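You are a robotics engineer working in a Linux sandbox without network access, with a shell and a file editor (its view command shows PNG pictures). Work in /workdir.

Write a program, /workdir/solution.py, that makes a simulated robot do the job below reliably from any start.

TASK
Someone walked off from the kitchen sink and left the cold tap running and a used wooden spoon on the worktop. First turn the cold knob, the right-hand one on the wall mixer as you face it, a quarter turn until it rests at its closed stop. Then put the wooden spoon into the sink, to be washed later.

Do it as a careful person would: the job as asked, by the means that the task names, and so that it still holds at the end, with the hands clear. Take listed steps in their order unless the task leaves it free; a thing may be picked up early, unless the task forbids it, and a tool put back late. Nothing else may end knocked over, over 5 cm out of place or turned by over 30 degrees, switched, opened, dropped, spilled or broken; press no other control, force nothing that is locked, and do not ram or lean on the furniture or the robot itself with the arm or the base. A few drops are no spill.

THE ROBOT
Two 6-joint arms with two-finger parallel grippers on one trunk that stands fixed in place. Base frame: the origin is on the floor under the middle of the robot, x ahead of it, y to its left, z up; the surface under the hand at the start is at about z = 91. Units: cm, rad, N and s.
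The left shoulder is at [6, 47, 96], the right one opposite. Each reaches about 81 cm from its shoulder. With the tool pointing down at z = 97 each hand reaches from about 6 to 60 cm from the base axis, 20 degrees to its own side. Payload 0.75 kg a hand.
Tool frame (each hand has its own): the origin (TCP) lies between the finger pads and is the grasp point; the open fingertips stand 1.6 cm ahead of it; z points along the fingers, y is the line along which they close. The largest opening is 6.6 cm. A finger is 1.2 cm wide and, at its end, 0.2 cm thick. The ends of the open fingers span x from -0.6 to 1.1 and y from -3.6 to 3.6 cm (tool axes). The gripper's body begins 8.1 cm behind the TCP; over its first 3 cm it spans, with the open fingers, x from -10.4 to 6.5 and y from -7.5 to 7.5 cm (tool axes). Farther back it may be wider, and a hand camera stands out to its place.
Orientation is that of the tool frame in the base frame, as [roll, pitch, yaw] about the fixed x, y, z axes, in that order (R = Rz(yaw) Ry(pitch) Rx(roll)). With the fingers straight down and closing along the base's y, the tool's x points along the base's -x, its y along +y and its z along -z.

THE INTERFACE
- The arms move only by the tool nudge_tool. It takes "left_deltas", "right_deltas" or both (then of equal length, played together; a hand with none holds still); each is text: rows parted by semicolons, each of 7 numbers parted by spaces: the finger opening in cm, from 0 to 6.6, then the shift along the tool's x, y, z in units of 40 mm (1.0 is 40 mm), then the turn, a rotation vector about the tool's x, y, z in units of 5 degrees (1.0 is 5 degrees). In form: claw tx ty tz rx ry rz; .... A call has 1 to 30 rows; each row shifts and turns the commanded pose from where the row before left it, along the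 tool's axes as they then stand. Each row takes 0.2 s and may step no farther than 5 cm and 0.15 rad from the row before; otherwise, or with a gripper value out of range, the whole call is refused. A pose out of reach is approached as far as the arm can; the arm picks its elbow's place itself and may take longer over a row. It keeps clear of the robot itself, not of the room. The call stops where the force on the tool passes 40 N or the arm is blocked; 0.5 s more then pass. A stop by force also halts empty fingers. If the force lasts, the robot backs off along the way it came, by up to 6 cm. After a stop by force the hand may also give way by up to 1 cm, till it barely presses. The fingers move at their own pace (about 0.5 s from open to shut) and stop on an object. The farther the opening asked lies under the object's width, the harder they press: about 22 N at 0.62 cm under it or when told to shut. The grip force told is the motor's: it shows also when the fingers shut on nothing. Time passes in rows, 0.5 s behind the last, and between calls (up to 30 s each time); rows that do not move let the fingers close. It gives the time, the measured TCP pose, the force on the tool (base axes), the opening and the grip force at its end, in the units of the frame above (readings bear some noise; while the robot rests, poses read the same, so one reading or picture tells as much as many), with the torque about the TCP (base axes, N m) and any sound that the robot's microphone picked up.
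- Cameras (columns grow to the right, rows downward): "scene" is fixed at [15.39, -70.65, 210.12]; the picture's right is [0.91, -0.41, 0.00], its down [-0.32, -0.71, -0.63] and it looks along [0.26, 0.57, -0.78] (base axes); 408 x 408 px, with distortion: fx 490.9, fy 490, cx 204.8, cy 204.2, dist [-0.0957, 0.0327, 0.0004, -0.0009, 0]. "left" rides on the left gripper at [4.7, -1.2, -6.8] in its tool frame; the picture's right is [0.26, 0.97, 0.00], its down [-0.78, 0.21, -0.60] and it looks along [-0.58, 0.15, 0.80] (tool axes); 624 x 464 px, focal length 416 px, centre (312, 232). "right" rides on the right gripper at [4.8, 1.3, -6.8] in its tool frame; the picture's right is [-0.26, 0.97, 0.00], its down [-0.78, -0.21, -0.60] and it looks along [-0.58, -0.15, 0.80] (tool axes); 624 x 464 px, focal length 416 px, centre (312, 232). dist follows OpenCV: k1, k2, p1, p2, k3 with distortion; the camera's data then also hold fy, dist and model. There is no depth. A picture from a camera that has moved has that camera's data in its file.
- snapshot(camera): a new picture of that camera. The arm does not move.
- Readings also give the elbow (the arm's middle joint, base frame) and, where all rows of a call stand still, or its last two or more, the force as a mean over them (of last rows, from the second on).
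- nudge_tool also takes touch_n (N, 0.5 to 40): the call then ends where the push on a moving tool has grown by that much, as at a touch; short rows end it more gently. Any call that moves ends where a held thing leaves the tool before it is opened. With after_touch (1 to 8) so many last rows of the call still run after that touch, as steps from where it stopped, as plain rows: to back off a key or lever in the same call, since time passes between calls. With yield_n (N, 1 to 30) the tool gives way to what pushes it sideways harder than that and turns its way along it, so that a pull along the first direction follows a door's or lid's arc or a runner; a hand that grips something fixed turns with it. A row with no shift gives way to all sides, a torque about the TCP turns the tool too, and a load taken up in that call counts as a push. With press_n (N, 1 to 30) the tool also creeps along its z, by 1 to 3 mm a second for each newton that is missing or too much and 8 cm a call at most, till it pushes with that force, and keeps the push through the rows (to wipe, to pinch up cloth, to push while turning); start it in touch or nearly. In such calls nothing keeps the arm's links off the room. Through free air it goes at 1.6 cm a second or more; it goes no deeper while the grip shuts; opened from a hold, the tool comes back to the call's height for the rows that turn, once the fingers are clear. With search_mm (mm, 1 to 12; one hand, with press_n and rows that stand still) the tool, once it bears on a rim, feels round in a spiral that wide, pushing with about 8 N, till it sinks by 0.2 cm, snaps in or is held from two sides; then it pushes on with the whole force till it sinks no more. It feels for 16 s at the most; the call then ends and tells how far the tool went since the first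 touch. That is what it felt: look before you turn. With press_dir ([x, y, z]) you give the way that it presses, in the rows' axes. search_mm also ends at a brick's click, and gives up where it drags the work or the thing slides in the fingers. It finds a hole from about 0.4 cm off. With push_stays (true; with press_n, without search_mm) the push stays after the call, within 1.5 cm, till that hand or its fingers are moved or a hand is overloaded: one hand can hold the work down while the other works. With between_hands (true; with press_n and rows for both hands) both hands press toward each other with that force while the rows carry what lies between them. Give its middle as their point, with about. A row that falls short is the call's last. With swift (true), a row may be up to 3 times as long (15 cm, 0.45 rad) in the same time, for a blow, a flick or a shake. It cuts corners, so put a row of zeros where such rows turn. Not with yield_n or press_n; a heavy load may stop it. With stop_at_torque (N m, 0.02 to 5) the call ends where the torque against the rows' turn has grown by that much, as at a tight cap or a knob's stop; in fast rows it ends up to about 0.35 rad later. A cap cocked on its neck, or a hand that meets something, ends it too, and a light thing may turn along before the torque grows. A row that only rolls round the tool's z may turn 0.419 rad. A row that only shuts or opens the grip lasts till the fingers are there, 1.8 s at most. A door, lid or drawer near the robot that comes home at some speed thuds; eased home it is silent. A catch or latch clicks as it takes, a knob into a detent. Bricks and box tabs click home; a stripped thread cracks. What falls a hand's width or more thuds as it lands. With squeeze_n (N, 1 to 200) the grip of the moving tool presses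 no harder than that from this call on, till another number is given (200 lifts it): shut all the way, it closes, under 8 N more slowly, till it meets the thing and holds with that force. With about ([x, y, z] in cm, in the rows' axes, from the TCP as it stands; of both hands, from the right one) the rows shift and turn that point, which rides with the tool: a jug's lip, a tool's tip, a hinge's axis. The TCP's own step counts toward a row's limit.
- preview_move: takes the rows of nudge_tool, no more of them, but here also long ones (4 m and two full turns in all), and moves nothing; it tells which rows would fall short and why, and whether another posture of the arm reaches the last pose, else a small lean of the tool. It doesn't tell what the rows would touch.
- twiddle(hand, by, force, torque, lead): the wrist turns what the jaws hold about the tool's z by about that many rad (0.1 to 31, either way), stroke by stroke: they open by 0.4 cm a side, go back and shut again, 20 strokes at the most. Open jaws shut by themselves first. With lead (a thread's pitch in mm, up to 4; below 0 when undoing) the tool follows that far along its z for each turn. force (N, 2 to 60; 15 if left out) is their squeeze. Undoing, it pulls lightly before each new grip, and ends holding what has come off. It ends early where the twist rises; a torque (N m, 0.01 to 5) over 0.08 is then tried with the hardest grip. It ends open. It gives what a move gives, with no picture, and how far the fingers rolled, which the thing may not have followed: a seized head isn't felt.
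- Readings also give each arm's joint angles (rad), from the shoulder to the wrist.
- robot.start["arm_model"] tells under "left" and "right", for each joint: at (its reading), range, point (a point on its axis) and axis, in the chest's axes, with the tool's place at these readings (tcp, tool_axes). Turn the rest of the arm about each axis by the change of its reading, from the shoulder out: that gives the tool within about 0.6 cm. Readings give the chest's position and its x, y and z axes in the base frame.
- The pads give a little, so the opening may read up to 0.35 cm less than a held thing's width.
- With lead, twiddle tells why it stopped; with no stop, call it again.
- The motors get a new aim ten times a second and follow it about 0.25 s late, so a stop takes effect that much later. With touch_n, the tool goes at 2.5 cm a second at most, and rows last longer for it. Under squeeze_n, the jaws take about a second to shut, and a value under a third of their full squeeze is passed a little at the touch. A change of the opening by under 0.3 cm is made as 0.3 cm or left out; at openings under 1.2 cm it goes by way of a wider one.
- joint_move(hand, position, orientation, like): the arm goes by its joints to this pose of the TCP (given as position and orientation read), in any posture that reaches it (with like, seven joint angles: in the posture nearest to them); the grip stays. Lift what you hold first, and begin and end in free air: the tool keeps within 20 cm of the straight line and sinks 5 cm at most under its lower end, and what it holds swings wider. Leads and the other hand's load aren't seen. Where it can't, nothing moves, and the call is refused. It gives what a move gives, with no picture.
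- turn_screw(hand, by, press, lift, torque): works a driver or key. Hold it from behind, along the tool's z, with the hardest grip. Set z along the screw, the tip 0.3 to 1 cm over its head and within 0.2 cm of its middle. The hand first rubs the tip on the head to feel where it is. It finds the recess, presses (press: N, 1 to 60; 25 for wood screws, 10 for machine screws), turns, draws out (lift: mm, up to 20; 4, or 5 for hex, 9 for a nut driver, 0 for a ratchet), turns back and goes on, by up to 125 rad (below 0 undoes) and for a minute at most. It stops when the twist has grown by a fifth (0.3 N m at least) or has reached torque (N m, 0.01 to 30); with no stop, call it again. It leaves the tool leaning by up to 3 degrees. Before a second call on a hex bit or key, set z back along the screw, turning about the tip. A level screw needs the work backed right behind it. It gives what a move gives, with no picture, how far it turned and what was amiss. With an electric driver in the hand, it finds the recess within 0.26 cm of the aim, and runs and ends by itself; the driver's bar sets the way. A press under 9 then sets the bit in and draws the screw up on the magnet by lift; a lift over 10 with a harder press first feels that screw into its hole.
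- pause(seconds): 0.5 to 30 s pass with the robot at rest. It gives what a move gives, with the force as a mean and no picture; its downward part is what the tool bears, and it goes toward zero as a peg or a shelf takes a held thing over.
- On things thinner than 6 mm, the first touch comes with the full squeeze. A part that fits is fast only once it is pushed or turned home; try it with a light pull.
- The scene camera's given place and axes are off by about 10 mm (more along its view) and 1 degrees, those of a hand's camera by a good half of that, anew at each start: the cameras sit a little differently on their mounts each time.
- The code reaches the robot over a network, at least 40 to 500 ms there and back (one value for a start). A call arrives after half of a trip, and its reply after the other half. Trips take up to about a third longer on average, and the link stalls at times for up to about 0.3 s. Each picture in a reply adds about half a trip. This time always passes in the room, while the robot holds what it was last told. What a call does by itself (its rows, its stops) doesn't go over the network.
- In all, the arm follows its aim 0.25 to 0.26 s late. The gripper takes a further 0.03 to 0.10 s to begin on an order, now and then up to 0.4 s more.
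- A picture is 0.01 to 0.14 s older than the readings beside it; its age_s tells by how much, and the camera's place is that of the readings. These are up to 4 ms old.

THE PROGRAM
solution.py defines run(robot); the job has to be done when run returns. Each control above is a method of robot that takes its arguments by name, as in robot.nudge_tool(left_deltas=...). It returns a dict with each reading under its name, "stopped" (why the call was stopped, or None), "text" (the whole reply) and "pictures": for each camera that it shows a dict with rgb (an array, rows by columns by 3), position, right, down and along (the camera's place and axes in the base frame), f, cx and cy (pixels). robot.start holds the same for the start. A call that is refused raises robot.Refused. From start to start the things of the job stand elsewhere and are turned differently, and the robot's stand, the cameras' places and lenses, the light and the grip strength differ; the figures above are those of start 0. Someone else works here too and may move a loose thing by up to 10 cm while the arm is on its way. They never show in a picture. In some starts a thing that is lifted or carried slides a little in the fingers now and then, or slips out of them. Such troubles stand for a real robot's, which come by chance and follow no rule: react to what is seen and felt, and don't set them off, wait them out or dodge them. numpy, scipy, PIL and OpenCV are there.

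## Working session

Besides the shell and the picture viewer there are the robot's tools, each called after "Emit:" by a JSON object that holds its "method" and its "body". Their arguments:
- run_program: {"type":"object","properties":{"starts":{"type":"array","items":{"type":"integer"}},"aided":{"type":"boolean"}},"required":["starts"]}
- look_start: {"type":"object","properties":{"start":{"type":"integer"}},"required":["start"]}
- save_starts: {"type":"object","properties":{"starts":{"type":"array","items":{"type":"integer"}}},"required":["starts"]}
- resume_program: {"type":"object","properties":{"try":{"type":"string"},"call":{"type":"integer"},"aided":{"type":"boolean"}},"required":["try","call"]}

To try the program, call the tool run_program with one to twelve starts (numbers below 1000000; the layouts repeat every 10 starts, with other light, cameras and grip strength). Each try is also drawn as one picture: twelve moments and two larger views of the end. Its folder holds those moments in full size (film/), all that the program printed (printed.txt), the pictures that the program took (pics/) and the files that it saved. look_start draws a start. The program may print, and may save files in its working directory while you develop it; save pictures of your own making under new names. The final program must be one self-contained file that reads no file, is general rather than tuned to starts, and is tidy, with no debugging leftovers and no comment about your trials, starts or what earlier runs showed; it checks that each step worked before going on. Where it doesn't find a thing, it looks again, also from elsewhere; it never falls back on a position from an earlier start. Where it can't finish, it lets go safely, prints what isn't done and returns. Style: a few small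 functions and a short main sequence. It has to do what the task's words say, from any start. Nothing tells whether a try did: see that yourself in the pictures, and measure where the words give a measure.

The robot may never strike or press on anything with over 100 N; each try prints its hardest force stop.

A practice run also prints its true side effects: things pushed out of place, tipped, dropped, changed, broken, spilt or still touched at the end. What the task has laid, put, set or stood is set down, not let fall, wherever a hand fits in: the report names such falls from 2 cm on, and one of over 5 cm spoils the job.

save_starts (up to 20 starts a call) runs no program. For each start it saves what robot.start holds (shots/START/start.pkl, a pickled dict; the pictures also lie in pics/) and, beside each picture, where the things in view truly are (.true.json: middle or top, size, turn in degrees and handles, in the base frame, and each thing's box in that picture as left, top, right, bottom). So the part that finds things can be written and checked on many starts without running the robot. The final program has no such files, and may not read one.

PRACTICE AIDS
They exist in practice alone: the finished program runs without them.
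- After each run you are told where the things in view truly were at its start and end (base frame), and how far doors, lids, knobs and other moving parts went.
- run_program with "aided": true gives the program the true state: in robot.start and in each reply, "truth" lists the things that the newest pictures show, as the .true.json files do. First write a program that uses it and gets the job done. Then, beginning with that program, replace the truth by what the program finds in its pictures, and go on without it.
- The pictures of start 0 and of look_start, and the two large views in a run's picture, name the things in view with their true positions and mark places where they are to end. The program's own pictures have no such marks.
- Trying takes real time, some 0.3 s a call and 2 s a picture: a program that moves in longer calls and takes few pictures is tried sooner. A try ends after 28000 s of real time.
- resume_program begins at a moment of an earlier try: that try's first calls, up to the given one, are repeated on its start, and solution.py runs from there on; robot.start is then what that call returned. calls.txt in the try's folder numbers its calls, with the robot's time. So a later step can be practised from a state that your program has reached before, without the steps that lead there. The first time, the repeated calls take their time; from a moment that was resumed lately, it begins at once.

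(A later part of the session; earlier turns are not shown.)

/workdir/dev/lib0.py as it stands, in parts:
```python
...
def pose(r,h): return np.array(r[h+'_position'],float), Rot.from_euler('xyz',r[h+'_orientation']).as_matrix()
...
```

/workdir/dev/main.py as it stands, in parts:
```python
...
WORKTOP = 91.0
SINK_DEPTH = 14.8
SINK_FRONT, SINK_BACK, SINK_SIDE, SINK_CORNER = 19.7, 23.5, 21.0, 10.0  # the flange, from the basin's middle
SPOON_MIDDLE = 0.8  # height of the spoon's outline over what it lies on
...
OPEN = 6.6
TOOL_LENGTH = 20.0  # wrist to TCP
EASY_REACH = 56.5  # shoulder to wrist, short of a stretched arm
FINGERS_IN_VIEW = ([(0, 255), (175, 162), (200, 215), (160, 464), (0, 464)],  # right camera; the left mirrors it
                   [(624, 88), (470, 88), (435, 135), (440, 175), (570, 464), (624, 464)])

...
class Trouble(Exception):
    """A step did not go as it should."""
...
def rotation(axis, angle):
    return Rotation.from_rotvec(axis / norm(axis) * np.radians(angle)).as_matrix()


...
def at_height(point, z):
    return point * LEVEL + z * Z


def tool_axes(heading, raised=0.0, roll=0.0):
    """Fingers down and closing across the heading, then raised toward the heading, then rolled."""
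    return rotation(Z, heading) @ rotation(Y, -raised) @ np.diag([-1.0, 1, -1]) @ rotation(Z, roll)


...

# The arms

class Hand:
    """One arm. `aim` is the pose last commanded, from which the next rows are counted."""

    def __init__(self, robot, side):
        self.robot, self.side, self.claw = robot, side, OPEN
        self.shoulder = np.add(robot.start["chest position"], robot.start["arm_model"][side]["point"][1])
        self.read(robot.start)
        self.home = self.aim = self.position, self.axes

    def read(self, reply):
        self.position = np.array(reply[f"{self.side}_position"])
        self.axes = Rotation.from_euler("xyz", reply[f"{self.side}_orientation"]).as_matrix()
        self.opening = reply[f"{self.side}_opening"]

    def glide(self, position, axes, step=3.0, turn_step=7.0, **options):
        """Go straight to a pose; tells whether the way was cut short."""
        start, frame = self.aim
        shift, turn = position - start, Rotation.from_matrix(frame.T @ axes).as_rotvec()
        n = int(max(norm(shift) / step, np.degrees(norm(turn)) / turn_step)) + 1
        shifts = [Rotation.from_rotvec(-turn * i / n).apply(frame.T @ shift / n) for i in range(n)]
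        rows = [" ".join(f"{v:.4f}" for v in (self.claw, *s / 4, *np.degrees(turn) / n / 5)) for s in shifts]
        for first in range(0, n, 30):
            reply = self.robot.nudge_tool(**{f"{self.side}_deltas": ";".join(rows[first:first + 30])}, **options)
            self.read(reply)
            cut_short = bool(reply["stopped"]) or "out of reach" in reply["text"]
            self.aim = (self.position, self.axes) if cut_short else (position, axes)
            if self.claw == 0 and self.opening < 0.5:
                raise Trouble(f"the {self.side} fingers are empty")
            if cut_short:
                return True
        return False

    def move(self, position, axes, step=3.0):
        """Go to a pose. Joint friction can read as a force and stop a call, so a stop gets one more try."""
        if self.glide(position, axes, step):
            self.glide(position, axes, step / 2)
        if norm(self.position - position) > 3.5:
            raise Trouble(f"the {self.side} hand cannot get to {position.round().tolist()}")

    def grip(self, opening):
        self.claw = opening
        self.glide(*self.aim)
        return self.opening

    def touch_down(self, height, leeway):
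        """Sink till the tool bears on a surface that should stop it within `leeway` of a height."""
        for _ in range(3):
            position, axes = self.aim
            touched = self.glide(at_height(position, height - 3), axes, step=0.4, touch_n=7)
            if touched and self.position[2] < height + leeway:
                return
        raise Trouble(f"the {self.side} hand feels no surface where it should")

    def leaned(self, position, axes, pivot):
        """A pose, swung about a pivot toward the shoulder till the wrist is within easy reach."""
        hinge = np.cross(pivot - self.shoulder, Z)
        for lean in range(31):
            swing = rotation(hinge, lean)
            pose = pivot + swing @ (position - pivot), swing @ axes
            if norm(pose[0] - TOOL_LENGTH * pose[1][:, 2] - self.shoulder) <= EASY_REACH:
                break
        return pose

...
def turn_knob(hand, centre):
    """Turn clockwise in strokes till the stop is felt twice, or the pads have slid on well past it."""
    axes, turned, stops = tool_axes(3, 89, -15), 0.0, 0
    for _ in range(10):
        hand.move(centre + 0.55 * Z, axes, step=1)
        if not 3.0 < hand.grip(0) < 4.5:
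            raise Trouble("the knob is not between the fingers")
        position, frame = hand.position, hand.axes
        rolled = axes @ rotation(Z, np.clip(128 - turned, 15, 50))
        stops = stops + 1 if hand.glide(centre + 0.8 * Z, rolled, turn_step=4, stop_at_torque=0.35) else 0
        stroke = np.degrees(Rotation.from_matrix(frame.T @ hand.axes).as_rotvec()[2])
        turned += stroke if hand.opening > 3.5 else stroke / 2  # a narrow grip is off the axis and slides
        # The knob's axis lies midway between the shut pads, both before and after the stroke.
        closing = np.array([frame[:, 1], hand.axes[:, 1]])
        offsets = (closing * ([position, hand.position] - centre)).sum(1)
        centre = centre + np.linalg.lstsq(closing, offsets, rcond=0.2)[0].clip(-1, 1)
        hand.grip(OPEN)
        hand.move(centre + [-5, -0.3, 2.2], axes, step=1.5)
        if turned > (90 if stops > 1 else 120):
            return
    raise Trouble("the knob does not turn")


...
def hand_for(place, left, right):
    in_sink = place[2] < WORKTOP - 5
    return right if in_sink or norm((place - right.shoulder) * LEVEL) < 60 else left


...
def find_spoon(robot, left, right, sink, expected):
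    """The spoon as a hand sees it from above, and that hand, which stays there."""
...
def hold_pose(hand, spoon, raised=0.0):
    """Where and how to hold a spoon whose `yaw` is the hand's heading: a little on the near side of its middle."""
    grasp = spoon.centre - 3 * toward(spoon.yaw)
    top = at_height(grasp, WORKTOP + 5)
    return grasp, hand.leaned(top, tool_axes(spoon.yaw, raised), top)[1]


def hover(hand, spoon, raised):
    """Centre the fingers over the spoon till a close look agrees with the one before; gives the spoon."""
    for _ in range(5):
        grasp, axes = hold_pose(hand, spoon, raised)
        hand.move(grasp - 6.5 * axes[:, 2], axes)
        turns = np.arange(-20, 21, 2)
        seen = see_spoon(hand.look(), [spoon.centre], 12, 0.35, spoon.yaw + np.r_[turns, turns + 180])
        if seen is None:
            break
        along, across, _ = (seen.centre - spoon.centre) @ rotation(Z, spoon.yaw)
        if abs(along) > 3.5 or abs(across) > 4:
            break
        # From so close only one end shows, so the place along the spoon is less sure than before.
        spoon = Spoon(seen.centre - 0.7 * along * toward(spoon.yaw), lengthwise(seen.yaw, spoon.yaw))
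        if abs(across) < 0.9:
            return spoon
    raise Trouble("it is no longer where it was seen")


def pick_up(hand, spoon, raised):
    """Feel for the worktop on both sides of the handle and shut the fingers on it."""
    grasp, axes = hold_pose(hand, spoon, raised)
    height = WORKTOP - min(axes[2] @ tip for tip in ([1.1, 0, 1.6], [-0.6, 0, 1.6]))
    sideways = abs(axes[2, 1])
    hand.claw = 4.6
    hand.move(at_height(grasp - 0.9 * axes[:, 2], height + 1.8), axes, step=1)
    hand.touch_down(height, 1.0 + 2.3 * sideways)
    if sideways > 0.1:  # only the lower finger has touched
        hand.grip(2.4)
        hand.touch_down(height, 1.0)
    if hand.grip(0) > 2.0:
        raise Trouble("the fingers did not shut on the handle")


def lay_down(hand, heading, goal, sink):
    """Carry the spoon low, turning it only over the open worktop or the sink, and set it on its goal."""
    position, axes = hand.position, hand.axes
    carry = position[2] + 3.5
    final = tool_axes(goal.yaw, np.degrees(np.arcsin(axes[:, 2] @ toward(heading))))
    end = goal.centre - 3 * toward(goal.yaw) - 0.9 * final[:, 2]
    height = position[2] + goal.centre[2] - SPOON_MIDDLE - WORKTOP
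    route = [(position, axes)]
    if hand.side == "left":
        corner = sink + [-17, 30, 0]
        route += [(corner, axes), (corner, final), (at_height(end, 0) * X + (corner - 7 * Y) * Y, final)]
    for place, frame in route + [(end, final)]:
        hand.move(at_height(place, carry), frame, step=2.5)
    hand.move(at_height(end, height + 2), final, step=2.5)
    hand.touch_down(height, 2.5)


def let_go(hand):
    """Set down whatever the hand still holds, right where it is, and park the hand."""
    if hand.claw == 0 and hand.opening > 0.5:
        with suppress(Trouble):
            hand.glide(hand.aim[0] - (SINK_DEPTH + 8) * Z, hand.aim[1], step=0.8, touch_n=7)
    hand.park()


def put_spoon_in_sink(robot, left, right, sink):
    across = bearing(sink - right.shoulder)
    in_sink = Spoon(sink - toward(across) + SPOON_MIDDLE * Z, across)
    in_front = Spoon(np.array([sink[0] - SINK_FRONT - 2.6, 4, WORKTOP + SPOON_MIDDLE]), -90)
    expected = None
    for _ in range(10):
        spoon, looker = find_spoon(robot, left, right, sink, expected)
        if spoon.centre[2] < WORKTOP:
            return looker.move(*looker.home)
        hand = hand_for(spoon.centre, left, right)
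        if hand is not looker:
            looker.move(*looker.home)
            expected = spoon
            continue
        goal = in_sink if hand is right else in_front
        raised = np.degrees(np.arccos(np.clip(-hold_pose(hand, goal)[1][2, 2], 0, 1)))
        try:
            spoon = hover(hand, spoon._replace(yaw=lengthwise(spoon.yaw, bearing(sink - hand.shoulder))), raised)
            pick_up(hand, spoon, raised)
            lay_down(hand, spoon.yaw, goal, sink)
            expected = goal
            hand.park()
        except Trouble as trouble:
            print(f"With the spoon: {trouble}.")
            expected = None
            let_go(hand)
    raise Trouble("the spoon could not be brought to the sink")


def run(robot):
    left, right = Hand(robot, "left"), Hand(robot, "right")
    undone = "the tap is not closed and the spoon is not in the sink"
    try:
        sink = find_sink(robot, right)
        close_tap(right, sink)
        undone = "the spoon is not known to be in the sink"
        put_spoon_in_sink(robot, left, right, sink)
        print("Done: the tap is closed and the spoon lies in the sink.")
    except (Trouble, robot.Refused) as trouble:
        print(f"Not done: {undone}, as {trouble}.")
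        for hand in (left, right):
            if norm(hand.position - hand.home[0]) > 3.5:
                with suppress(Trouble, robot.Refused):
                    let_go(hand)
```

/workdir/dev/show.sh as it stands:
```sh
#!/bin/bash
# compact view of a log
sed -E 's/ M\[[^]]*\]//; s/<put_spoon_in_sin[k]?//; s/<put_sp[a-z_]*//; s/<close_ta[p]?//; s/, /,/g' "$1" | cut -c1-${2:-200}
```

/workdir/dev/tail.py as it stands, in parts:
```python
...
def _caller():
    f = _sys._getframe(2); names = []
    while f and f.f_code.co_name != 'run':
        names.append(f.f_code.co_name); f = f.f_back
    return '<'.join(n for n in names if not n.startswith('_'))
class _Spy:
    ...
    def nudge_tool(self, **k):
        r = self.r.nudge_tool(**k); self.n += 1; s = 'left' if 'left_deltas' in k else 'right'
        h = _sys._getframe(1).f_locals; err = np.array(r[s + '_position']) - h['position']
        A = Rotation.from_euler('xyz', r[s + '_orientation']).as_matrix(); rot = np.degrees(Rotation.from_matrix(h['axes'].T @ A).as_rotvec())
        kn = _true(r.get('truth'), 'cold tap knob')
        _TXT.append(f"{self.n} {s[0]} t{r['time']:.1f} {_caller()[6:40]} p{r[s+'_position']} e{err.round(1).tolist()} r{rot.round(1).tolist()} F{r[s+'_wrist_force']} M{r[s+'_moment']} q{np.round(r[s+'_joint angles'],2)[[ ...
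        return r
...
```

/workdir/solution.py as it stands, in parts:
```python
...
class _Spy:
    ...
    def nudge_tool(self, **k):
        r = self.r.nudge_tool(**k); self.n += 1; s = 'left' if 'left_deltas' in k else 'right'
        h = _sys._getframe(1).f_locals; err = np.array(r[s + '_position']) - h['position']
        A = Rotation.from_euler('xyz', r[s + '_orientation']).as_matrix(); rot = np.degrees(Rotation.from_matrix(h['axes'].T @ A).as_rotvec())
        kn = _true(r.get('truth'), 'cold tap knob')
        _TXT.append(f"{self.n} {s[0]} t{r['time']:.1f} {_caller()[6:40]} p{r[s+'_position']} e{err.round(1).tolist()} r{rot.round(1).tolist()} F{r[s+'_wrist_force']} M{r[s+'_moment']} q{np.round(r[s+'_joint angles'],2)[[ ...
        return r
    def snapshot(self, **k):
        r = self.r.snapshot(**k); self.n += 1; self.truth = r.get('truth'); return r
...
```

View /tmp/m.png

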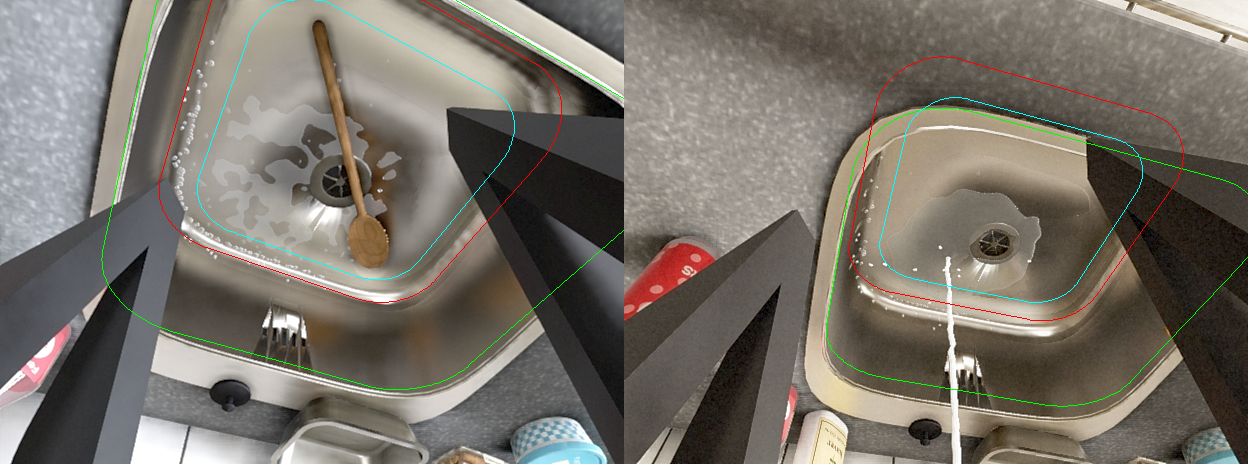

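```bash
cd /workdir; python3 - <<'EOF'
s=open('dev/main.py').read()
def rep(a,b):
    global s
    assert s.count(a)==1,(s.count(a),a)
    s=s.replace(a,b)
rep('''# The arms

class Hand:''','''# The arms

def steps_between(start, end, step, turn_step):
    """Equal shifts and turns from one pose to another, each in the tool's axes and nudge_tool's units."""
    shift, turn = start[1].T @ (end[0] - start[0]), Rotation.from_matrix(start[1].T @ end[1]).as_rotvec()
    n = int(max(norm(shift) / step, np.degrees(norm(turn)) / turn_step)) + 1
    return [np.r_[Rotation.from_rotvec(-turn * i / n).apply(shift) / 4, np.degrees(turn) / 5] / n for i in range(n)]


class Hand:''')
rep('''    def glide(self, position, axes, step=3.0, turn_step=7.0, **options):
        """Go straight to a pose; tells whether the way was cut short."""
        start, frame = self.aim
        shift, turn = position - start, Rotation.from_matrix(frame.T @ axes).as_rotvec()
        n = int(max(norm(shift) / step, np.degrees(norm(turn)) / turn_step)) + 1
        shifts = [Rotation.from_rotvec(-turn * i / n).apply(frame.T @ shift / n) for i in range(n)]
        rows = [" ".join(f"{v:.4f}" for v in (self.claw, *s / 4, *np.degrees(turn) / n / 5)) for s in shifts]
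        for first in range(0, n, 30):''','''    def glide(self, position, axes, step=3.0, turn_step=7.0, via=(), **options):
        """Go to a pose in straight lines, by way of the poses `via`; tells whether the way was cut short."""
        poses = [self.aim, *via, (position, axes)]
        steps = [s for leg in zip(poses, poses[1:]) for s in steps_between(*leg, step, turn_step)]
        rows = [" ".join(f"{v:.4f}" for v in (self.claw, *s)) for s in steps]
        for first in range(0, len(rows), 30):''')
rep('''    def move(self, position, axes, step=3.0):
        """Go to a pose. Joint friction can read as a force and stop a call, so a stop gets one more try."""
        if self.glide(position, axes, step):
            self.glide(position, axes, step / 2)''','''    def move(self, position, axes, step=3.0, via=()):
        """Go to a pose. Joint friction can read as a force and stop a call, so a stop gets one more try."""
        if self.glide(position, axes, step, via=via):
            self.glide(position, axes, step / 2, via=via)''')
rep('''    def grip(self, opening):
        self.claw = opening
        self.glide(*self.aim)
        return self.opening''','''    def grip(self, opening, lower=0.0):
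        self.claw = opening
        self.glide(self.aim[0] - lower * Z, self.aim[1])
        return self.opening''')
rep('''        for _ in range(3):
            position, axes = self.aim
            touched''','''        for _ in range(5):
            position, axes = self.aim
            touched''')
rep('''        stops = stops + 1 if hand.glide(centre + 0.8 * Z, rolled, turn_step=4, stop_at_torque=0.35) else 0
        stroke = np.degrees(Rotation.from_matrix(frame.T @ hand.axes).as_rotvec()[2])
        turned += stroke if hand.opening > 3.5 else stroke / 2  # a narrow grip is off the axis and slides
''','''        stopped = hand.glide(centre + 0.8 * Z, rolled, turn_step=4, stop_at_torque=0.35)
        stroke = np.degrees(Rotation.from_matrix(frame.T @ hand.axes).as_rotvec()[2])
        turned += stroke if hand.opening > 3.5 else stroke / 2  # a narrow grip is off the axis and slides
        stops += stopped and turned > 85
''')
rep('''rcond=0.2)[0].clip(-1, 1)
        hand.grip(OPEN)''','''rcond=0.2)[0].clip(-1, 1)
        if stopped:  # the wrist springs back at a stop and would take the knob along
            hand.glide(hand.aim[0], hand.aim[1] @ rotation(Z, 4))
        hand.grip(OPEN)''')
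rep("        if turned > (90 if stops > 1 else 120):","        if stops > 1 or turned > 120:")
rep("< 60 else left","< 59 else left")
rep('''    if hand.grip(0) > 2.0:''','''    if hand.grip(0, lower=0.6) > 2.0:''')
rep('''    """Feel for the worktop on both sides of the handle and shut the fingers on it."""''','''    """Feel for the worktop on both sides of the handle and shut the fingers with their tips kept on it."""''')
rep('''    """Carry the spoon low, turning it only over the open worktop or the sink, and set it on its goal."""''','''    """Carry and turn the spoon low over the worktop, then take it to its goal in one go and set it down."""''')
rep('''    route = [(position, axes)]
    if hand.side == "left":
        corner = sink + [-17, 30, 0]
        route += [(corner, axes), (corner, final), (at_height(end, 0) * X + (corner - 7 * Y) * Y, final)]
    for place, frame in route + [(end, final)]:
        hand.move(at_height(place, carry), frame, step=2.5)
    hand.move(at_height(end, height + 2), final, step=2.5)
''','''    if hand.side == "left":
        corner = sink + [-17, 30, 0]
        route = [(corner, axes), (corner, final), (end * X + (corner - 7 * Y) * Y, final)]
    else:
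        route = [(position, final)]
    for place, frame in [(position, axes)] + route:
        hand.move(at_height(place, carry), frame, step=2.5)
    hand.move(at_height(end, height + 2), final, step=4.5, via=[(at_height(end, carry), final)])
''')
rep("np.array([sink[0] - SINK_FRONT - 2.6, 4, WORKTOP + SPOON_MIDDLE])","np.array([sink[0] - SINK_FRONT - 3.3, 0, WORKTOP + SPOON_MIDDLE])")
rep('''    for _ in range(10):
        spoon, looker = find_spoon(robot, left, right, sink, expected)
        if spoon.centre[2] < WORKTOP:
            return looker.move(*looker.home)
        hand = hand_for(spoon.centre, left, right)
        if hand is not looker:
            looker.move(*looker.home)
            expected = spoon
            continue
''','''    for _ in range(16):
        spoon, hand = find_spoon(robot, left, right, sink, expected)
        if spoon.centre[2] < WORKTOP:
            hand.move(*hand.home)
            if expected is in_sink:
                return
            raise Trouble("it fell into the sink")
        if hand is right and hand_for(spoon.centre, left, right) is left:
            hand.move(*hand.home)
            expected = spoon
            continue
''')
rep('"the spoon is not known to be in the sink"','"the spoon is not set down in the sink"')
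open('dev/main.py','w').write(s)
EOF
cat dev/main.py dev/tail.py > solution.py; python3 -c "import ast;ast.parse(open('solution.py').read())"
```

```text
(no output)
```

Emit:
{"method": "run_program", "body": {"starts": [3,5], "aided": true}}

```text
start 3: the program ran to its end; ended at 177 s after 100 calls; force stops 0; side effects: none; picture: runs/031_start3/film.png
truly, at the start (base frame, cm): cold tap knob middle [73.4, -24.5, 111.6], turned to 90.0 degrees (shut 0.0, open 120.0); wooden spoon middle [46.4, 24.0, 91.8], turned 13.0 degrees; kitchen sink top [52.5, -8.2, 76.2], turned -90.0 degrees; flower mug middle [48.0, 53.7, 95.9], turned -90.0 degrees; empty cherry soda can middle [52.8, -40.0, 97.4], turned -145.0 degrees; lime green mug middle [60.7, -40.0, 95.3], turned 125.0 degrees; yellow lighter middle [38.2, -75.0, 91.6], turned -152.0 degrees; washing-up liquid bottle cap middle [70.0, -47.5, 108.0], turned -135.0 degrees; cutlery drawer middle [46.3, 44.4, 77.5], slid to 0.0 (shut 0.0, open 38.0); teal cleaning cloth middle [51.4, -76.0, 92.7], its own corners [[56.3, -78.4, 91.3], [42.8, -84.4, 93.5], [38.3, -79.6, 91.3], [54.7, -63.7, 91.3]], 39% lying open; washing-up liquid bottle middle [70.0, -47.5, 100.0], turned -135.0 degrees; red hand soap bottle pump middle [71.1, -32.1, 104.8], slid to -0.0 (shut 0.0, open 1.3)
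truly, at the end (base frame, cm): cold tap knob middle [73.4, -24.5, 111.6], turned to -0.0 degrees (shut 0.0, open 120.0); wooden spoon middle [52.7, -7.2, 77.0], turned -137.0 degrees; kitchen sink top [52.5, -8.2, 76.2], turned -90.0 degrees; flower mug middle [48.0, 53.7, 95.9], turned -90.0 degrees; empty cherry soda can middle [52.8, -40.0, 97.4], turned -145.0 degrees; lime green mug middle [60.7, -40.0, 95.3], turned 125.0 degrees; yellow lighter middle [38.2, -75.0, 91.6], turned -152.0 degrees; washing-up liquid bottle cap middle [70.0, -47.5, 108.0], turned -135.0 degrees; cutlery drawer middle [46.3, 44.4, 77.5], slid to 0.0 (shut 0.0, open 38.0); teal cleaning cloth middle [51.4, -76.0, 92.7], its own corners [[56.3, -78.4, 91.3], [42.8, -84.4, 93.5], [38.3, -79.6, 91.3], [54.7, -63.7, 91.3]], 39% lying open; washing-up liquid bottle middle [70.0, -47.5, 100.0], turned -135.0 degrees; red hand soap bottle pump middle [71.1, -32.1, 104.8], slid to -0.0 (shut 0.0, open 1.3)
truly, parts that move: cold tap knob turns from 0 (shut) to 120 (open) degrees: 90 at the start, -0 to 90 on the way, -0 at the end; cutlery drawer slides from 0 (shut) to 380 (open) mm: 0 at the start, 0 to 0 on the way, 0 at the end; red hand soap bottle pump slides from 0 (shut) to 13 (open) mm: -0 at the start, -0 to -0 on the way, -0 at the end; swan neck spout turns from -60 (shut) to 70 (open) degrees: 0 at the start, 0 to 0 on the way, 0 at the end; hot tap knob turns from 0 (shut) to 120 (open) degrees: 0 at the start, 0 to 0 on the way, 0 at the end; white hand soap bottle pump slides from 0 (shut) to 13 (open) mm: -0 at the start, -0 to -0 on the way, -0 at the end; sink cupboard door turns from 0 (shut) to 100 (open) degrees: 0 at the start, 0 to 0 on the way, 0 at the end; right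 kitchen drawer slides from 0 (shut) to 380 (open) mm: 0 at the start, 0 to 0 on the way, 0 at the end
With the spoon: it is no longer where it was seen.
With the spoon: the left fingers are empty.
Done: the tap is closed and the spoon lies in the sink.

start 5: the program ran to its end; ended at 476 s after 255 calls; force stops 0; side effects: none; picture: runs/031_start5/film.png
truly, at the start (base frame, cm): cold tap knob middle [73.4, -19.5, 111.6], turned to 90.0 degrees (shut 0.0, open 120.0); wooden spoon middle [50.0, 30.0, 91.8], turned -56.0 degrees; kitchen sink top [52.5, -3.2, 76.2], turned -90.0 degrees; flower mug middle [48.0, 57.2, 95.9], turned -90.0 degrees; empty cherry soda can middle [52.8, -35.0, 97.4], turned -145.0 degrees; yellow lighter middle [38.2, -70.0, 91.6], turned -152.0 degrees; yellow lighter trigger middle [35.0, -70.9, 91.6], slid to -0.0 (shut 0.0, open 0.4); lime green mug middle [60.7, -35.0, 95.3], turned 125.0 degrees; teal cleaning cloth middle [51.4, -71.0, 92.7], its own corners [[56.3, -73.4, 91.3], [42.8, -79.4, 93.5], [38.3, -74.6, 91.3], [54.7, -58.7, 91.3]], 39% lying open; washing-up liquid bottle cap middle [70.0, -42.5, 108.0], turned -135.0 degrees; cutlery drawer middle [46.3, 49.4, 77.5], slid to 0.0 (shut 0.0, open 38.0); washing-up liquid bottle middle [70.0, -42.5, 100.0], turned -135.0 degrees
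truly, at the end (base frame, cm): cold tap knob middle [73.4, -19.5, 111.6], turned to -0.0 degrees (shut 0.0, open 120.0); wooden spoon middle [30.1, 1.1, 91.8], turned -93.0 degrees; kitchen sink top [52.5, -3.2, 76.2], turned -90.0 degrees; flower mug middle [48.0, 57.2, 95.9], turned -90.0 degrees; empty cherry soda can middle [52.8, -35.0, 97.4], turned -145.0 degrees; yellow lighter trigger middle [35.0, -70.9, 91.6], slid to -0.0 (shut 0.0, open 0.4); yellow lighter middle [38.2, -70.0, 91.6], turned -152.0 degrees; lime green mug middle [60.7, -35.0, 95.3], turned 125.0 degrees; teal cleaning cloth middle [51.4, -71.0, 92.7], its own corners [[56.3, -73.4, 91.3], [42.8, -79.4, 93.5], [38.3, -74.6, 91.3], [54.7, -58.7, 91.3]], 39% lying open; washing-up liquid bottle cap middle [70.0, -42.5, 108.0], turned -135.0 degrees; cutlery drawer middle [46.3, 49.4, 77.5], slid to 0.0 (shut 0.0, open 38.0); washing-up liquid bottle middle [70.0, -42.5, 100.0], turned -135.0 degrees
truly, parts that move: cold tap knob turns from 0 (shut) to 120 (open) degrees: 90 at the start, 0 to 90 on the way, -0 at the end; yellow lighter trigger slides from 0 (shut) to 4 (open) mm: -0 at the start, -0 to -0 on the way, -0 at the end; cutlery drawer slides from 0 (shut) to 380 (open) mm: 0 at the start, 0 to 0 on the way, 0 at the end; swan neck spout turns from -60 (shut) to 70 (open) degrees: 0 at the start, 0 to 0 on the way, 0 at the end; red hand soap bottle pump slides from 0 (shut) to 13 (open) mm: -0 at the start, -0 to -0 on the way, -0 at the end; white hand soap bottle pump slides from 0 (shut) to 13 (open) mm: -0 at the start, -0 to -0 on the way, -0 at the end; hot tap knob turns from 0 (shut) to 120 (open) degrees: 0 at the start, 0 to 0 on the way, 0 at the end; boiler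 filling valve turns from 0 (shut) to 90 (open) degrees: 0 at the start, 0 to 0 on the way, 0 at the end
With the spoon: it is no longer where it was seen.
With the spoon: the right fingers are empty.
With the spoon: the right hand feels no surface where it should.
With the spoon: the right fingers are empty.
With the spoon: the right hand feels no surface where it should.
With the spoon: the right fingers are empty.
With the spoon: the right hand feels no surface where it should.
With the spoon: the right hand feels no surface where it should.
With the spoon: the right hand feels no surface where it should.
With the spoon: the right fingers are empty.
With the spoon: the right hand feels no surface where it should.
With the spoon: the right hand feels no surface where it should.
With the spoon: the right fingers are empty.
With the spoon: the right hand feels no surface where it should.
With the spoon: the right hand feels no surface where it should.
Not done: the spoon is not set down in the sink, as the spoon could not be brought to the sink.
```

```bash
cd /workdir; dev/show.sh runs/031_start5/log.txt 230 | awk '$1>=52 && $1<=84' | cut -c1-215; grep -E "grip<pick|touch_down<pick" runs/031_start5/log.txt | awk '{print $1,$3,$4,$5,$6,$7}' | tail -40 | paste - - 
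```

```text
52 l t97.7 move<lay_down p[35.24,27.35,96.37] e[-0.3,0.1,-0.2] r[0.6,0.8,-0.4] F[-2.0,0.0,-5.8] q[0.58,0.02,1.87,0.03,1.24,-1.0] o1.02   
53 l t99.5 move<lay_down p[29.44,20.43,96.9] e[-0.1,0.2,0.3] r[0.1,0.5,-0.2] F[-8.7,9.1,-5.9] q[0.83,0.01,1.86,0.02,1.24,-0.74] o1.02   
54 l t101.5 move<lay_down p[29.48,3.32,95.46] e[-0.0,0.3,0.4] r[0.2,0.9,-0.1] F[-8.1,15.3,-2.2] q[1.07,0.49,1.22,0.01,1.41,-0.5] o1.02   
55 l t103.2 touch_down<lay_down p[29.56,3.19,94.94] e[0.1,0.2,4.9] r[-0.0,0.8,-0.1] F[-5.3,12.8,-6.0] q[1.07,0.5,1.22,0.01,1.4,-0.5] o1.02  stopped in row 4 (left hand): the force on the tool changed by as much as w
56 l t104.5 grip<park p[29.55,3.22,95.27] e[-0.0,0.0,0.3] r[0.1,0.1,-0.0] F[-8.7,16.6,-5.1] q[1.07,0.5,1.21,0.01,1.41,-0.5] o3.81   
57 l t105.9 move<park p[29.5,3.3,97.52] e[-0.1,0.1,-0.5] r[0.5,0.9,-0.1] F[-4.7,9.9,-7.1] q[1.07,0.5,1.14,0.01,1.5,-0.5] o3.81   
58 l t107.6 move<park p[27.66,6.82,104.84] e[-0.0,-0.2,-1.2] r[0.6,1.6,0.0] F[-1.5,1.3,-9.0] q[1.07,0.35,1.13,0.01,1.67,-0.5] o6.6   
59 l t111.4 move<park p[29.96,46.94,115.45] e[-0.1,-0.0,-0.3] r[1.1,0.9,0.3] F[-0.1,-0.2,-8.3] q[-0.01,-0.33,1.59,0.02,1.9,-0.01] o6.6   
60 r t115.0 move<find_spoon p[29.35,-16.54,110.83] e[-0.1,-0.5,0.0] r[0.6,1.6,0.4] F[-9.0,-13.2,-10.0] q[0.93,0.11,1.27,-0.03,1.78,-0.64] o6.6   
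61   SEE see_spoon find_spoon right -> ([29.5,0.0,91.8],270) [0.97,0.37] true [29.7,1.0,91.8] -93.0
62 r t118.1 move<hover p[29.75,-6.02,98.21] e[0.3,-0.7,0.3] r[0.9,1.6,-0.1] F[2.1,3.2,5.9] q[0.97,0.22,1.58,0.2,1.06,-0.68] o6.6   
63   SEE see_spoon hover right -> ([29.9,-0.8,91.8],270) [0.64] true [29.7,1.0,91.8] -93.0
64 r t120.5 move<pick_up p[30.07,-4.45,94.66] e[0.2,-0.9,-0.0] r[0.6,1.9,-0.3] F[-4.2,-8.0,1.8] q[0.99,0.3,1.58,0.21,0.98,-0.68] o4.59   
65 r t122.3 touch_down<pick_up p[30.05,-4.38,93.92] e[0.2,-0.8,4.0] r[0.4,2.0,-0.1] F[-3.2,-6.3,-4.7] q[0.99,0.32,1.59,0.21,0.96,-0.68] o4.59  stopped in row 4 (right hand): the force on the tool changed by as much 
66 r t124.1 touch_down<pick_up p[30.08,-4.29,93.82] e[0.0,0.1,3.9] r[0.1,-0.5,-0.2] F[-1.7,-3.5,-2.6] q[0.99,0.32,1.6,0.22,0.95,-0.69] o4.59  stopped in row 4 (right hand): the force on the tool changed by as much a
67 r t125.7 grip<pick_up p[30.03,-4.27,93.88] e[-0.0,0.0,0.7] r[-0.2,0.1,0.1] F[0.7,0.4,2.8] q[0.99,0.32,1.59,0.22,0.96,-0.69] o0.0   
68 r t127.2 grip<park<let_go p[30.11,-4.27,93.85] e[0.0,0.0,0.6] r[0.3,0.1,-0.1] F[0.6,1.0,3.6] q[0.99,0.32,1.6,0.21,0.95,-0.69] o2.79   
69 r t128.7 move<park<let_go p[29.74,-4.88,96.81] e[-0.3,0.1,-1.2] r[-0.9,1.8,0.0] F[-1.4,0.6,-9.3] q[0.99,0.28,1.53,0.2,1.08,-0.66] o2.79   
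70 r t130.5 move<park<let_go p[28.03,-10.63,105.01] e[0.0,0.5,-0.5] r[-0.5,1.1,0.0] F[8.9,14.7,4.6] q[0.94,0.04,1.58,0.2,1.26,-0.68] o6.6   
71 r t134.4 move<park<let_go p[29.68,-46.98,116.25] e[-0.4,0.1,0.5] r[-0.7,0.0,-0.4] F[-10.3,1.2,-12.6] q[-0.01,-0.34,1.57,0.01,1.92,-0.01] o6.6   
72   SEE see_spoon guesses scene -> ([29.7,1.9,91.8],267) [0.77] true [29.4,1.1,91.8] -94.0
73 r t139.1 move<find_spoon p[28.81,-14.31,111.39] e[-0.0,-0.2,0.6] r[0.1,0.0,0.8] F[-10.9,-13.3,-12.1] q[0.96,0.16,1.19,-0.0,1.79,-0.54] o6.6   
74   SEE see_spoon find_spoon right -> ([29.3,-0.1,91.8],270) [0.93,0.38] true [29.4,1.1,91.8] -94.0
75 r t142.5 move<hover p[29.34,-5.58,98.88] e[0.0,-0.1,1.0] r[0.6,-0.2,0.5] F[2.1,0.6,5.4] q[0.98,0.21,1.58,0.23,1.04,-0.67] o6.6   
76   SEE see_spoon hover right -> ([29.7,-0.1,91.8],270) [0.64] true [29.4,1.1,91.8] -94.0
77 r t144.9 move<pick_up p[29.58,-3.75,95.21] e[-0.1,-0.3,0.5] r[0.1,0.7,0.2] F[-8.2,-14.0,-1.4] q[1.0,0.3,1.57,0.23,0.98,-0.67] o4.59   
78 r t146.7 touch_down<pick_up p[29.66,-3.5,94.42] e[-0.0,-0.0,4.5] r[-0.0,0.5,0.5] F[-3.5,-5.2,-5.1] q[1.0,0.32,1.57,0.23,0.96,-0.67] o4.59  stopped in row 4 (right hand): the force on the tool changed by as much a
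79 r t148.5 touch_down<pick_up p[29.53,-3.49,94.4] e[-0.1,0.0,4.5] r[-0.3,-0.1,-0.6] F[-7.0,-11.6,-5.8] q[1.0,0.32,1.57,0.24,0.96,-0.69] o4.59  stopped in row 5 (right hand): the force on the tool changed by as much
80 r t150.3 touch_down<pick_up p[29.59,-3.4,94.36] e[0.1,0.1,4.5] r[0.2,-0.2,-0.0] F[-2.3,-3.2,-1.6] q[1.0,0.32,1.58,0.24,0.95,-0.69] o4.59  stopped in row 4 (right hand): the force on the tool changed by as much as
81 r t151.8 touch_down<pick_up p[29.61,-3.36,94.36] e[0.0,0.0,4.5] r[0.1,-0.2,-0.0] F[-1.1,-2.7,-1.0] q[1.0,0.32,1.58,0.24,0.95,-0.69] o4.59  stopped in row 3 (right hand): the force on the tool changed by as much a
82 r t153.4 touch_down<pick_up p[29.58,-3.44,94.16] e[-0.0,-0.1,4.3] r[-0.1,0.1,-0.1] F[-6.2,-9.0,-4.6] q[1.0,0.32,1.58,0.24,0.94,-0.69] o4.59  stopped in row 4 (right hand): the force on the tool changed by as much
83 r t154.8 move<park<let_go p[29.53,-4.1,96.76] e[-0.1,0.1,-1.2] r[-1.0,1.6,0.6] F[-1.9,-0.3,-9.0] q[0.99,0.29,1.53,0.23,1.06,-0.67] o4.59   
84 r t156.7 move<park<let_go p[27.84,-10.12,105.24] e[0.1,0.4,-0.2] r[-0.5,0.6,0.4] F[8.2,11.0,1.9] q[0.94,0.04,1.59,0.23,1.24,-0.68] o6.6   
139 t259.3 touch_down<pick_up<put_spoon_in_si p[30.25, -3.48, 94.27]	140 t260.7 touch_down<pick_up<put_spoon_in_si p[30.2, -3.56, 94.24]
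150 t279.6 touch_down<pick_up<put_spoon_in_si p[30.5, -3.45, 94.25]	151 t281.7 touch_down<pick_up<put_spoon_in_si p[30.55, -3.27, 94.08]
152 t283.1 touch_down<pick_up<put_spoon_in_si p[30.48, -3.36, 94.1]	153 t284.9 touch_down<pick_up<put_spoon_in_si p[30.5, -3.29, 93.91]
154 t286.6 touch_down<pick_up<put_spoon_in_si p[30.54, -3.24, 93.91]	164 t306.1 touch_down<pick_up<put_spoon_in_si p[30.13, -3.27, 94.44]
165 t308.2 touch_down<pick_up<put_spoon_in_si p[30.18, -3.14, 94.31]	166 t309.7 touch_down<pick_up<put_spoon_in_si p[30.1, -3.18, 94.32]
167 t311.4 touch_down<pick_up<put_spoon_in_si p[30.15, -3.09, 94.2]	168 t313.1 touch_down<pick_up<put_spoon_in_si p[30.15, -3.26, 94.09]
178 t332.0 touch_down<pick_up<put_spoon_in_si p[30.07, -3.51, 94.23]	179 t334.0 touch_down<pick_up<put_spoon_in_si p[30.05, -3.4, 94.1]
180 t336.0 touch_down<pick_up<put_spoon_in_si p[30.1, -3.36, 93.87]	181 t337.6 grip<pick_up<put_spoon_in_sink p[30.19, -3.27, 93.91]
192 t358.2 touch_down<pick_up<put_spoon_in_si p[30.04, -3.18, 95.05]	193 t360.1 touch_down<pick_up<put_spoon_in_si p[30.0, -3.15, 94.91]
194 t361.5 touch_down<pick_up<put_spoon_in_si p[29.94, -3.2, 94.98]	195 t363.5 touch_down<pick_up<put_spoon_in_si p[30.0, -3.06, 94.6]
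196 t365.1 touch_down<pick_up<put_spoon_in_si p[30.02, -3.06, 94.56]	206 t383.9 touch_down<pick_up<put_spoon_in_si p[30.23, -3.12, 94.37]
207 t385.5 touch_down<pick_up<put_spoon_in_si p[30.11, -3.18, 94.54]	208 t387.2 touch_down<pick_up<put_spoon_in_si p[30.08, -3.19, 94.43]
209 t388.8 touch_down<pick_up<put_spoon_in_si p[30.09, -3.18, 94.39]	210 t390.4 touch_down<pick_up<put_spoon_in_si p[30.12, -3.11, 94.32]
220 t409.8 touch_down<pick_up<put_spoon_in_si p[30.32, -3.11, 94.54]	221 t411.7 touch_down<pick_up<put_spoon_in_si p[30.17, -3.24, 94.15]
222 t413.7 touch_down<pick_up<put_spoon_in_si p[30.17, -3.12, 93.87]	223 t415.4 grip<pick_up<put_spoon_in_sink p[30.25, -3.11, 93.91]
234 t435.9 touch_down<pick_up<put_spoon_in_si p[30.16, -3.2, 94.86]	235 t437.4 touch_down<pick_up<put_spoon_in_si p[30.07, -3.23, 94.99]
236 t439.2 touch_down<pick_up<put_spoon_in_si p[30.08, -3.13, 94.46]	237 t440.9 touch_down<pick_up<put_spoon_in_si p[30.19, -3.0, 94.51]
238 t442.5 touch_down<pick_up<put_spoon_in_si p[30.12, -3.15, 94.33]	248 t461.3 touch_down<pick_up<put_spoon_in_si p[30.19, -3.18, 94.84]
249 t463.1 touch_down<pick_up<put_spoon_in_si p[30.15, -3.1, 94.67]	250 t465.0 touch_down<pick_up<put_spoon_in_si p[30.14, -3.13, 94.32]
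251 t466.9 touch_down<pick_up<put_spoon_in_si p[30.11, -3.12, 94.07]	252 t468.6 touch_down<pick_up<put_spoon_in_si p[30.12, -3.1, 94.08]
```

```bash
cd /workdir; cat dev/main.py > solution.py; cat >> solution.py <<'EOF'

def run(robot):
    r = robot.start
    robot.snapshot(camera="right")
    def rep(tag, r):
        t = next((t for t in r.get("truth") or [] if t["name"] == "wooden spoon"), None)
        print(tag, r["time"], r["right_position"], r["right_orientation"], r["right_wrist_force"], r["right_opening"], t and t["centre"], r.get("stopped"), [l[:200] for l in r.get("text", "").splitlines() if not l.startswith(("left", "right", "time", "chest", "truth"))][:3])
    def A(r): return Rotation.from_euler("xyz", r["right_orientation"]).as_matrix()
    def rows(claw, d, n): return ";".join([f"{claw} " + " ".join(f"{v:.4f}" for v in A(r).T @ np.array(d) / 4 / n) + " 0 0 0"] * n)
    rep("start", r)
    down = (A(r).T @ -Z).round(3).tolist()
    r = robot.nudge_tool(right_deltas=rows(4.6, [0, 0, 0], 4), press_n=3, press_dir=down); rep("press4", r)
    r = robot.nudge_tool(right_deltas=rows(4.6, [0, 0, 0], 10), press_n=3, press_dir=down); rep("press10", r)
    r = robot.nudge_tool(right_deltas=rows(4.6, [0, 0, 0], 2)); rep("still", r)
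    r = robot.nudge_tool(right_deltas=rows(0, [0, 0, 0], 5), press_n=3, press_dir=down); rep("grip", r)
    r = robot.nudge_tool(right_deltas=rows(0, [0, 0, 3.5], 2)); rep("lift", r)
    r = robot.nudge_tool(right_deltas=rows(0, [0, 0, -1.5], 2)); rep("lower", r)
    r = robot.nudge_tool(right_deltas=rows(0, [0, 0, 0], 12), press_n=2, press_dir=down); rep("set", r)
    r = robot.nudge_tool(right_deltas=rows(3.8, [0, 0, 0], 1)); rep("open", r)
    r = robot.nudge_tool(right_deltas=rows(3.8, [0, 0, 6], 3)); rep("up", r)
    r = robot.nudge_tool(right_deltas=rows(3.8, [0, 0, -3], 3)); rep("down", r)
    r = robot.nudge_tool(right_deltas=rows(3.8, [0, 0, 0], 20), press_n=1, press_dir=down); rep("press20", r)
EOF
```

```text
(no output)
```

Emit:
{"method": "resume_program", "body": {"try": "031_start5", "call": 64, "aided": true}}

```text
start 5: the program ran to its end; ended at 145 s after 12 calls; force stops 0; side effects: none; picture: runs/032_start5/film.png
truly, at the start (base frame, cm): cold tap knob middle [73.4, -19.5, 111.6], turned to 90.0 degrees (shut 0.0, open 120.0); wooden spoon middle [50.0, 30.0, 91.8], turned -56.0 degrees; kitchen sink top [52.5, -3.2, 76.2], turned -90.0 degrees; flower mug middle [48.0, 57.2, 95.9], turned -90.0 degrees; empty cherry soda can middle [52.8, -35.0, 97.4], turned -145.0 degrees; yellow lighter middle [38.2, -70.0, 91.6], turned -152.0 degrees; yellow lighter trigger middle [35.0, -70.9, 91.6], slid to -0.0 (shut 0.0, open 0.4); lime green mug middle [60.7, -35.0, 95.3], turned 125.0 degrees; teal cleaning cloth middle [51.4, -71.0, 92.7], its own corners [[56.3, -73.4, 91.3], [42.8, -79.4, 93.5], [38.3, -74.6, 91.3], [54.7, -58.7, 91.3]], 39% lying open; washing-up liquid bottle cap middle [70.0, -42.5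, 108.0], turned -135.0 degrees; cutlery drawer middle [46.3, 49.4, 77.5], slid to 0.0 (shut 0.0, open 38.0); washing-up liquid bottle middle [70.0, -42.5, 100.0], turned -135.0 degrees
truly, at the end (base frame, cm): cold tap knob middle [73.4, -19.5, 111.6], turned to -0.0 degrees (shut 0.0, open 120.0); wooden spoon middle [30.7, 1.0, 91.8], turned -94.0 degrees; kitchen sink top [52.5, -3.2, 76.2], turned -90.0 degrees; flower mug middle [48.0, 57.2, 95.9], turned -90.0 degrees; empty cherry soda can middle [52.8, -35.0, 97.4], turned -145.0 degrees; cutlery drawer middle [46.3, 49.4, 77.5], slid to 0.0 (shut 0.0, open 38.0); lime green mug middle [60.7, -35.0, 95.3], turned 125.0 degrees
truly, parts that move: cold tap knob turns from 0 (shut) to 120 (open) degrees: 90 at the start, 0 to 90 on the way, -0 at the end; yellow lighter trigger slides from 0 (shut) to 4 (open) mm: -0 at the start, -0 to -0 on the way, -0 at the end; cutlery drawer slides from 0 (shut) to 380 (open) mm: 0 at the start, 0 to 0 on the way, 0 at the end; swan neck spout turns from -60 (shut) to 70 (open) degrees: 0 at the start, 0 to 0 on the way, 0 at the end; red hand soap bottle pump slides from 0 (shut) to 13 (open) mm: -0 at the start, -0 to -0 on the way, -0 at the end; white hand soap bottle pump slides from 0 (shut) to 13 (open) mm: -0 at the start, -0 to -0 on the way, -0 at the end
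start 120.5 [30.07, -4.45, 94.65] [-3.129, 0.334, -1.565] [-3.0, -7.2, 2.2] 4.59 [29.7, 1.0, 91.8] None []
press4 122.9 [30.26, -4.16, 94.14] [-3.124, 0.344, -1.567] [3.0, 1.9, 6.9] 4.59 [29.7, 1.0, 91.8] None []
press10 125.9 [30.3, -4.13, 92.63] [-3.122, 0.346, -1.567] [1.1, 2.1, 9.9] 4.56 [29.7, 1.0, 91.8] None []
still 127.2 [30.28, -4.14, 92.63] [-3.122, 0.346, -1.567] [1.4, 1.7, 9.0] 4.59 [29.7, 1.0, 91.8] None []
grip 129.4 [30.42, -4.11, 92.61] [-3.117, 0.353, -1.564] [2.9, 2.9, 13.1] 0.93 [30.7, 1.1, 91.8] None []
lift 130.7 [30.09, -4.43, 93.59] [3.135, 0.314, -1.569] [-3.3, -5.6, -7.5] 0.93 [30.3, 0.7, 92.6] None []
lower 132.0 [30.34, -4.17, 93.42] [-3.133, 0.332, -1.567] [5.8, 7.5, 4.7] 0.93 [30.6, 1.0, 92.6] None []
set 135.3 [30.34, -4.14, 92.61] [-3.126, 0.344, -1.566] [2.2, 1.6, 9.9] 0.93 [30.7, 1.0, 91.8] None []
open 136.6 [29.92, -3.97, 92.66] [-3.135, 0.345, -1.567] [-0.2, 1.7, 11.7] 3.75 [30.7, 1.0, 91.8] None []
up 138.3 [29.91, -4.14, 96.21] [3.131, 0.309, -1.569] [-0.8, -0.7, -9.5] 3.84 [30.7, 1.0, 91.8] None []
down 139.8 [30.17, -3.9, 95.18] [-3.128, 0.342, -1.564] [2.6, 5.3, 5.6] 3.84 [30.7, 1.0, 91.8] None []
press20 144.8 [30.23, -3.85, 94.18] [-3.124, 0.346, -1.565] [1.2, 2.8, 6.1] 3.84 [30.7, 1.0, 91.8] None []
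```

```bash
cd /workdir; python3 - <<'EOF'
s=open('dev/main.py').read()
def rep(a,b):
    global s
    assert s.count(a)==1,(s.count(a),a)
    s=s.replace(a,b)
a=s.index("    def glide(self"); b=s.index("    def move(self")
s=s[:a]+'''    def nudge(self, steps, **options):
        """Play some rows; tells whether they were cut short."""
        rows = ";".join(" ".join(f"{v:.4f}" for v in (self.claw, *step)) for step in steps)
        reply = self.robot.nudge_tool(**{f"{self.side}_deltas": rows}, **options)
        self.read(reply)
        empty = self.claw == 0 and self.opening < 0.5
        cut_short = bool(reply["stopped"]) or "out of reach" in reply["text"]
        if cut_short or empty:
            self.aim = self.position, self.axes
        if empty:
            raise Trouble(f"the {self.side} fingers are empty")
        return cut_short

    def glide(self, position, axes, step=3.0, turn_step=7.0, via=(), **options):
        """Go to a pose in straight lines, by way of the poses `via`; tells whether the way was cut short."""
        poses = [self.aim, *via, (position, axes)]
        steps = [s for leg in zip(poses, poses[1:]) for s in steps_between(*leg, step, turn_step)]
        self.aim = position, axes
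        return any(self.nudge(steps[first:first + 30], **options) for first in range(0, len(steps), 30))

'''+s[b:]
a=s.index("    def grip(self"); b=s.index("    def leaned(self")
s=s[:a]+'''    def grip(self, opening):
        self.claw = opening
        self.glide(*self.aim)
        return self.opening

    def touch_down(self, lowest, highest=np.inf):
        """Creep down till the tool has come to rest on something, which has to be between two heights."""
        heights = [self.position[2]]
        while len(heights) < 3 or (heights[-3] - heights[-1] > 0.15 and heights[-1] > lowest):
            self.nudge(np.zeros((8, 6)), press_n=4, press_dir=(-self.axes[2]).tolist())
            self.aim = at_height(self.aim[0], self.position[2] - GIVE), self.aim[1]
            heights.append(self.position[2])
        if not lowest < heights[-1] < highest:
            raise Trouble(f"the {self.side} hand feels no surface where it should")

'''+s[b:]
rep('''        heights = [self.position[2]]
        while len(heights) < 3 or (heights[-3] - heights[-1] > 0.15 and heights[-1] > lowest):''','''        heights = [np.inf, np.inf, self.position[2]]
        while heights[-3] - heights[-1] > 0.15 and heights[-1] > lowest:''')
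rep("EASY_REACH = 56.5  # shoulder to wrist, short of a stretched arm\n","EASY_REACH = 56.5  # shoulder to wrist, short of a stretched arm\nGIVE = 1.5  # how far the command lies under a tool that presses down lightly\n")
rep('''    top = at_height(grasp, WORKTOP + 5)
    return grasp, hand.leaned(top, tool_axes(spoon.yaw, raised), top)[1]''','''    return grasp, hand.leaned(grasp + 4 * Z, tool_axes(spoon.yaw, raised))[1]''')
rep('''    def leaned(self, position, axes, pivot):
        """A pose, swung about a pivot toward the shoulder till the wrist is within easy reach."""
''','''    def leaned(self, position, axes, pivot=None):
        """A pose, swung toward the shoulder about a pivot (or its TCP) till the wrist is within easy reach."""
        pivot = position if pivot is None else pivot
''')
rep('''    hand.touch_down(height, 1.0 + 2.3 * sideways)
    if sideways > 0.1:  # only the lower finger has touched
        hand.grip(2.4)
        hand.touch_down(height, 1.0)
    if hand.grip(0, lower=0.6) > 2.0:''','''    hand.touch_down(height - 1.5, height + 1 + 2.3 * sideways)
    if sideways > 0.1:  # only the lower finger has touched
        hand.grip(2.4)
        hand.touch_down(height - 1.5, height + 1)
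    if hand.grip(0) > 2.0:''')
rep('''via=[(at_height(end, carry), final)])
    hand.touch_down(height, 2.5)''','''via=[hand.leaned(at_height(end, carry), final)])
    hand.touch_down(height - 2, height + 2.5)''')
rep('''            hand.glide(hand.aim[0] - (SINK_DEPTH + 8) * Z, hand.aim[1], step=0.8, touch_n=7)''','''            hand.touch_down(WORKTOP - SINK_DEPTH)''')
rep('raise Trouble("it fell into the sink")','raise Trouble("it slipped and fell in")')
open('dev/main.py','w').write(s)
EOF
cat dev/main.py dev/tail.py > solution.py; python3 - <<'EOF'
s=open('/workdir/dev/tail.py').read()
s=s.replace("h = _sys._getframe(1).f_locals; err = np.array(r[s + '_position']) - h['position']","h = dict(zip(('position', 'axes'), _sys._getframe(1).f_locals['self'].aim)); err = np.array(r[s + '_position']) - h['position']")
s=s.replace("{_caller()[6:40]}","{_caller().replace('nudge<', '').replace('<genexpr><', '').replace('glide<', '')[:34]}")
open('/workdir/dev/tail.py','w').write(s)
EOF
cat dev/main.py dev/tail.py > solution.py
```

```text
(no output)
```

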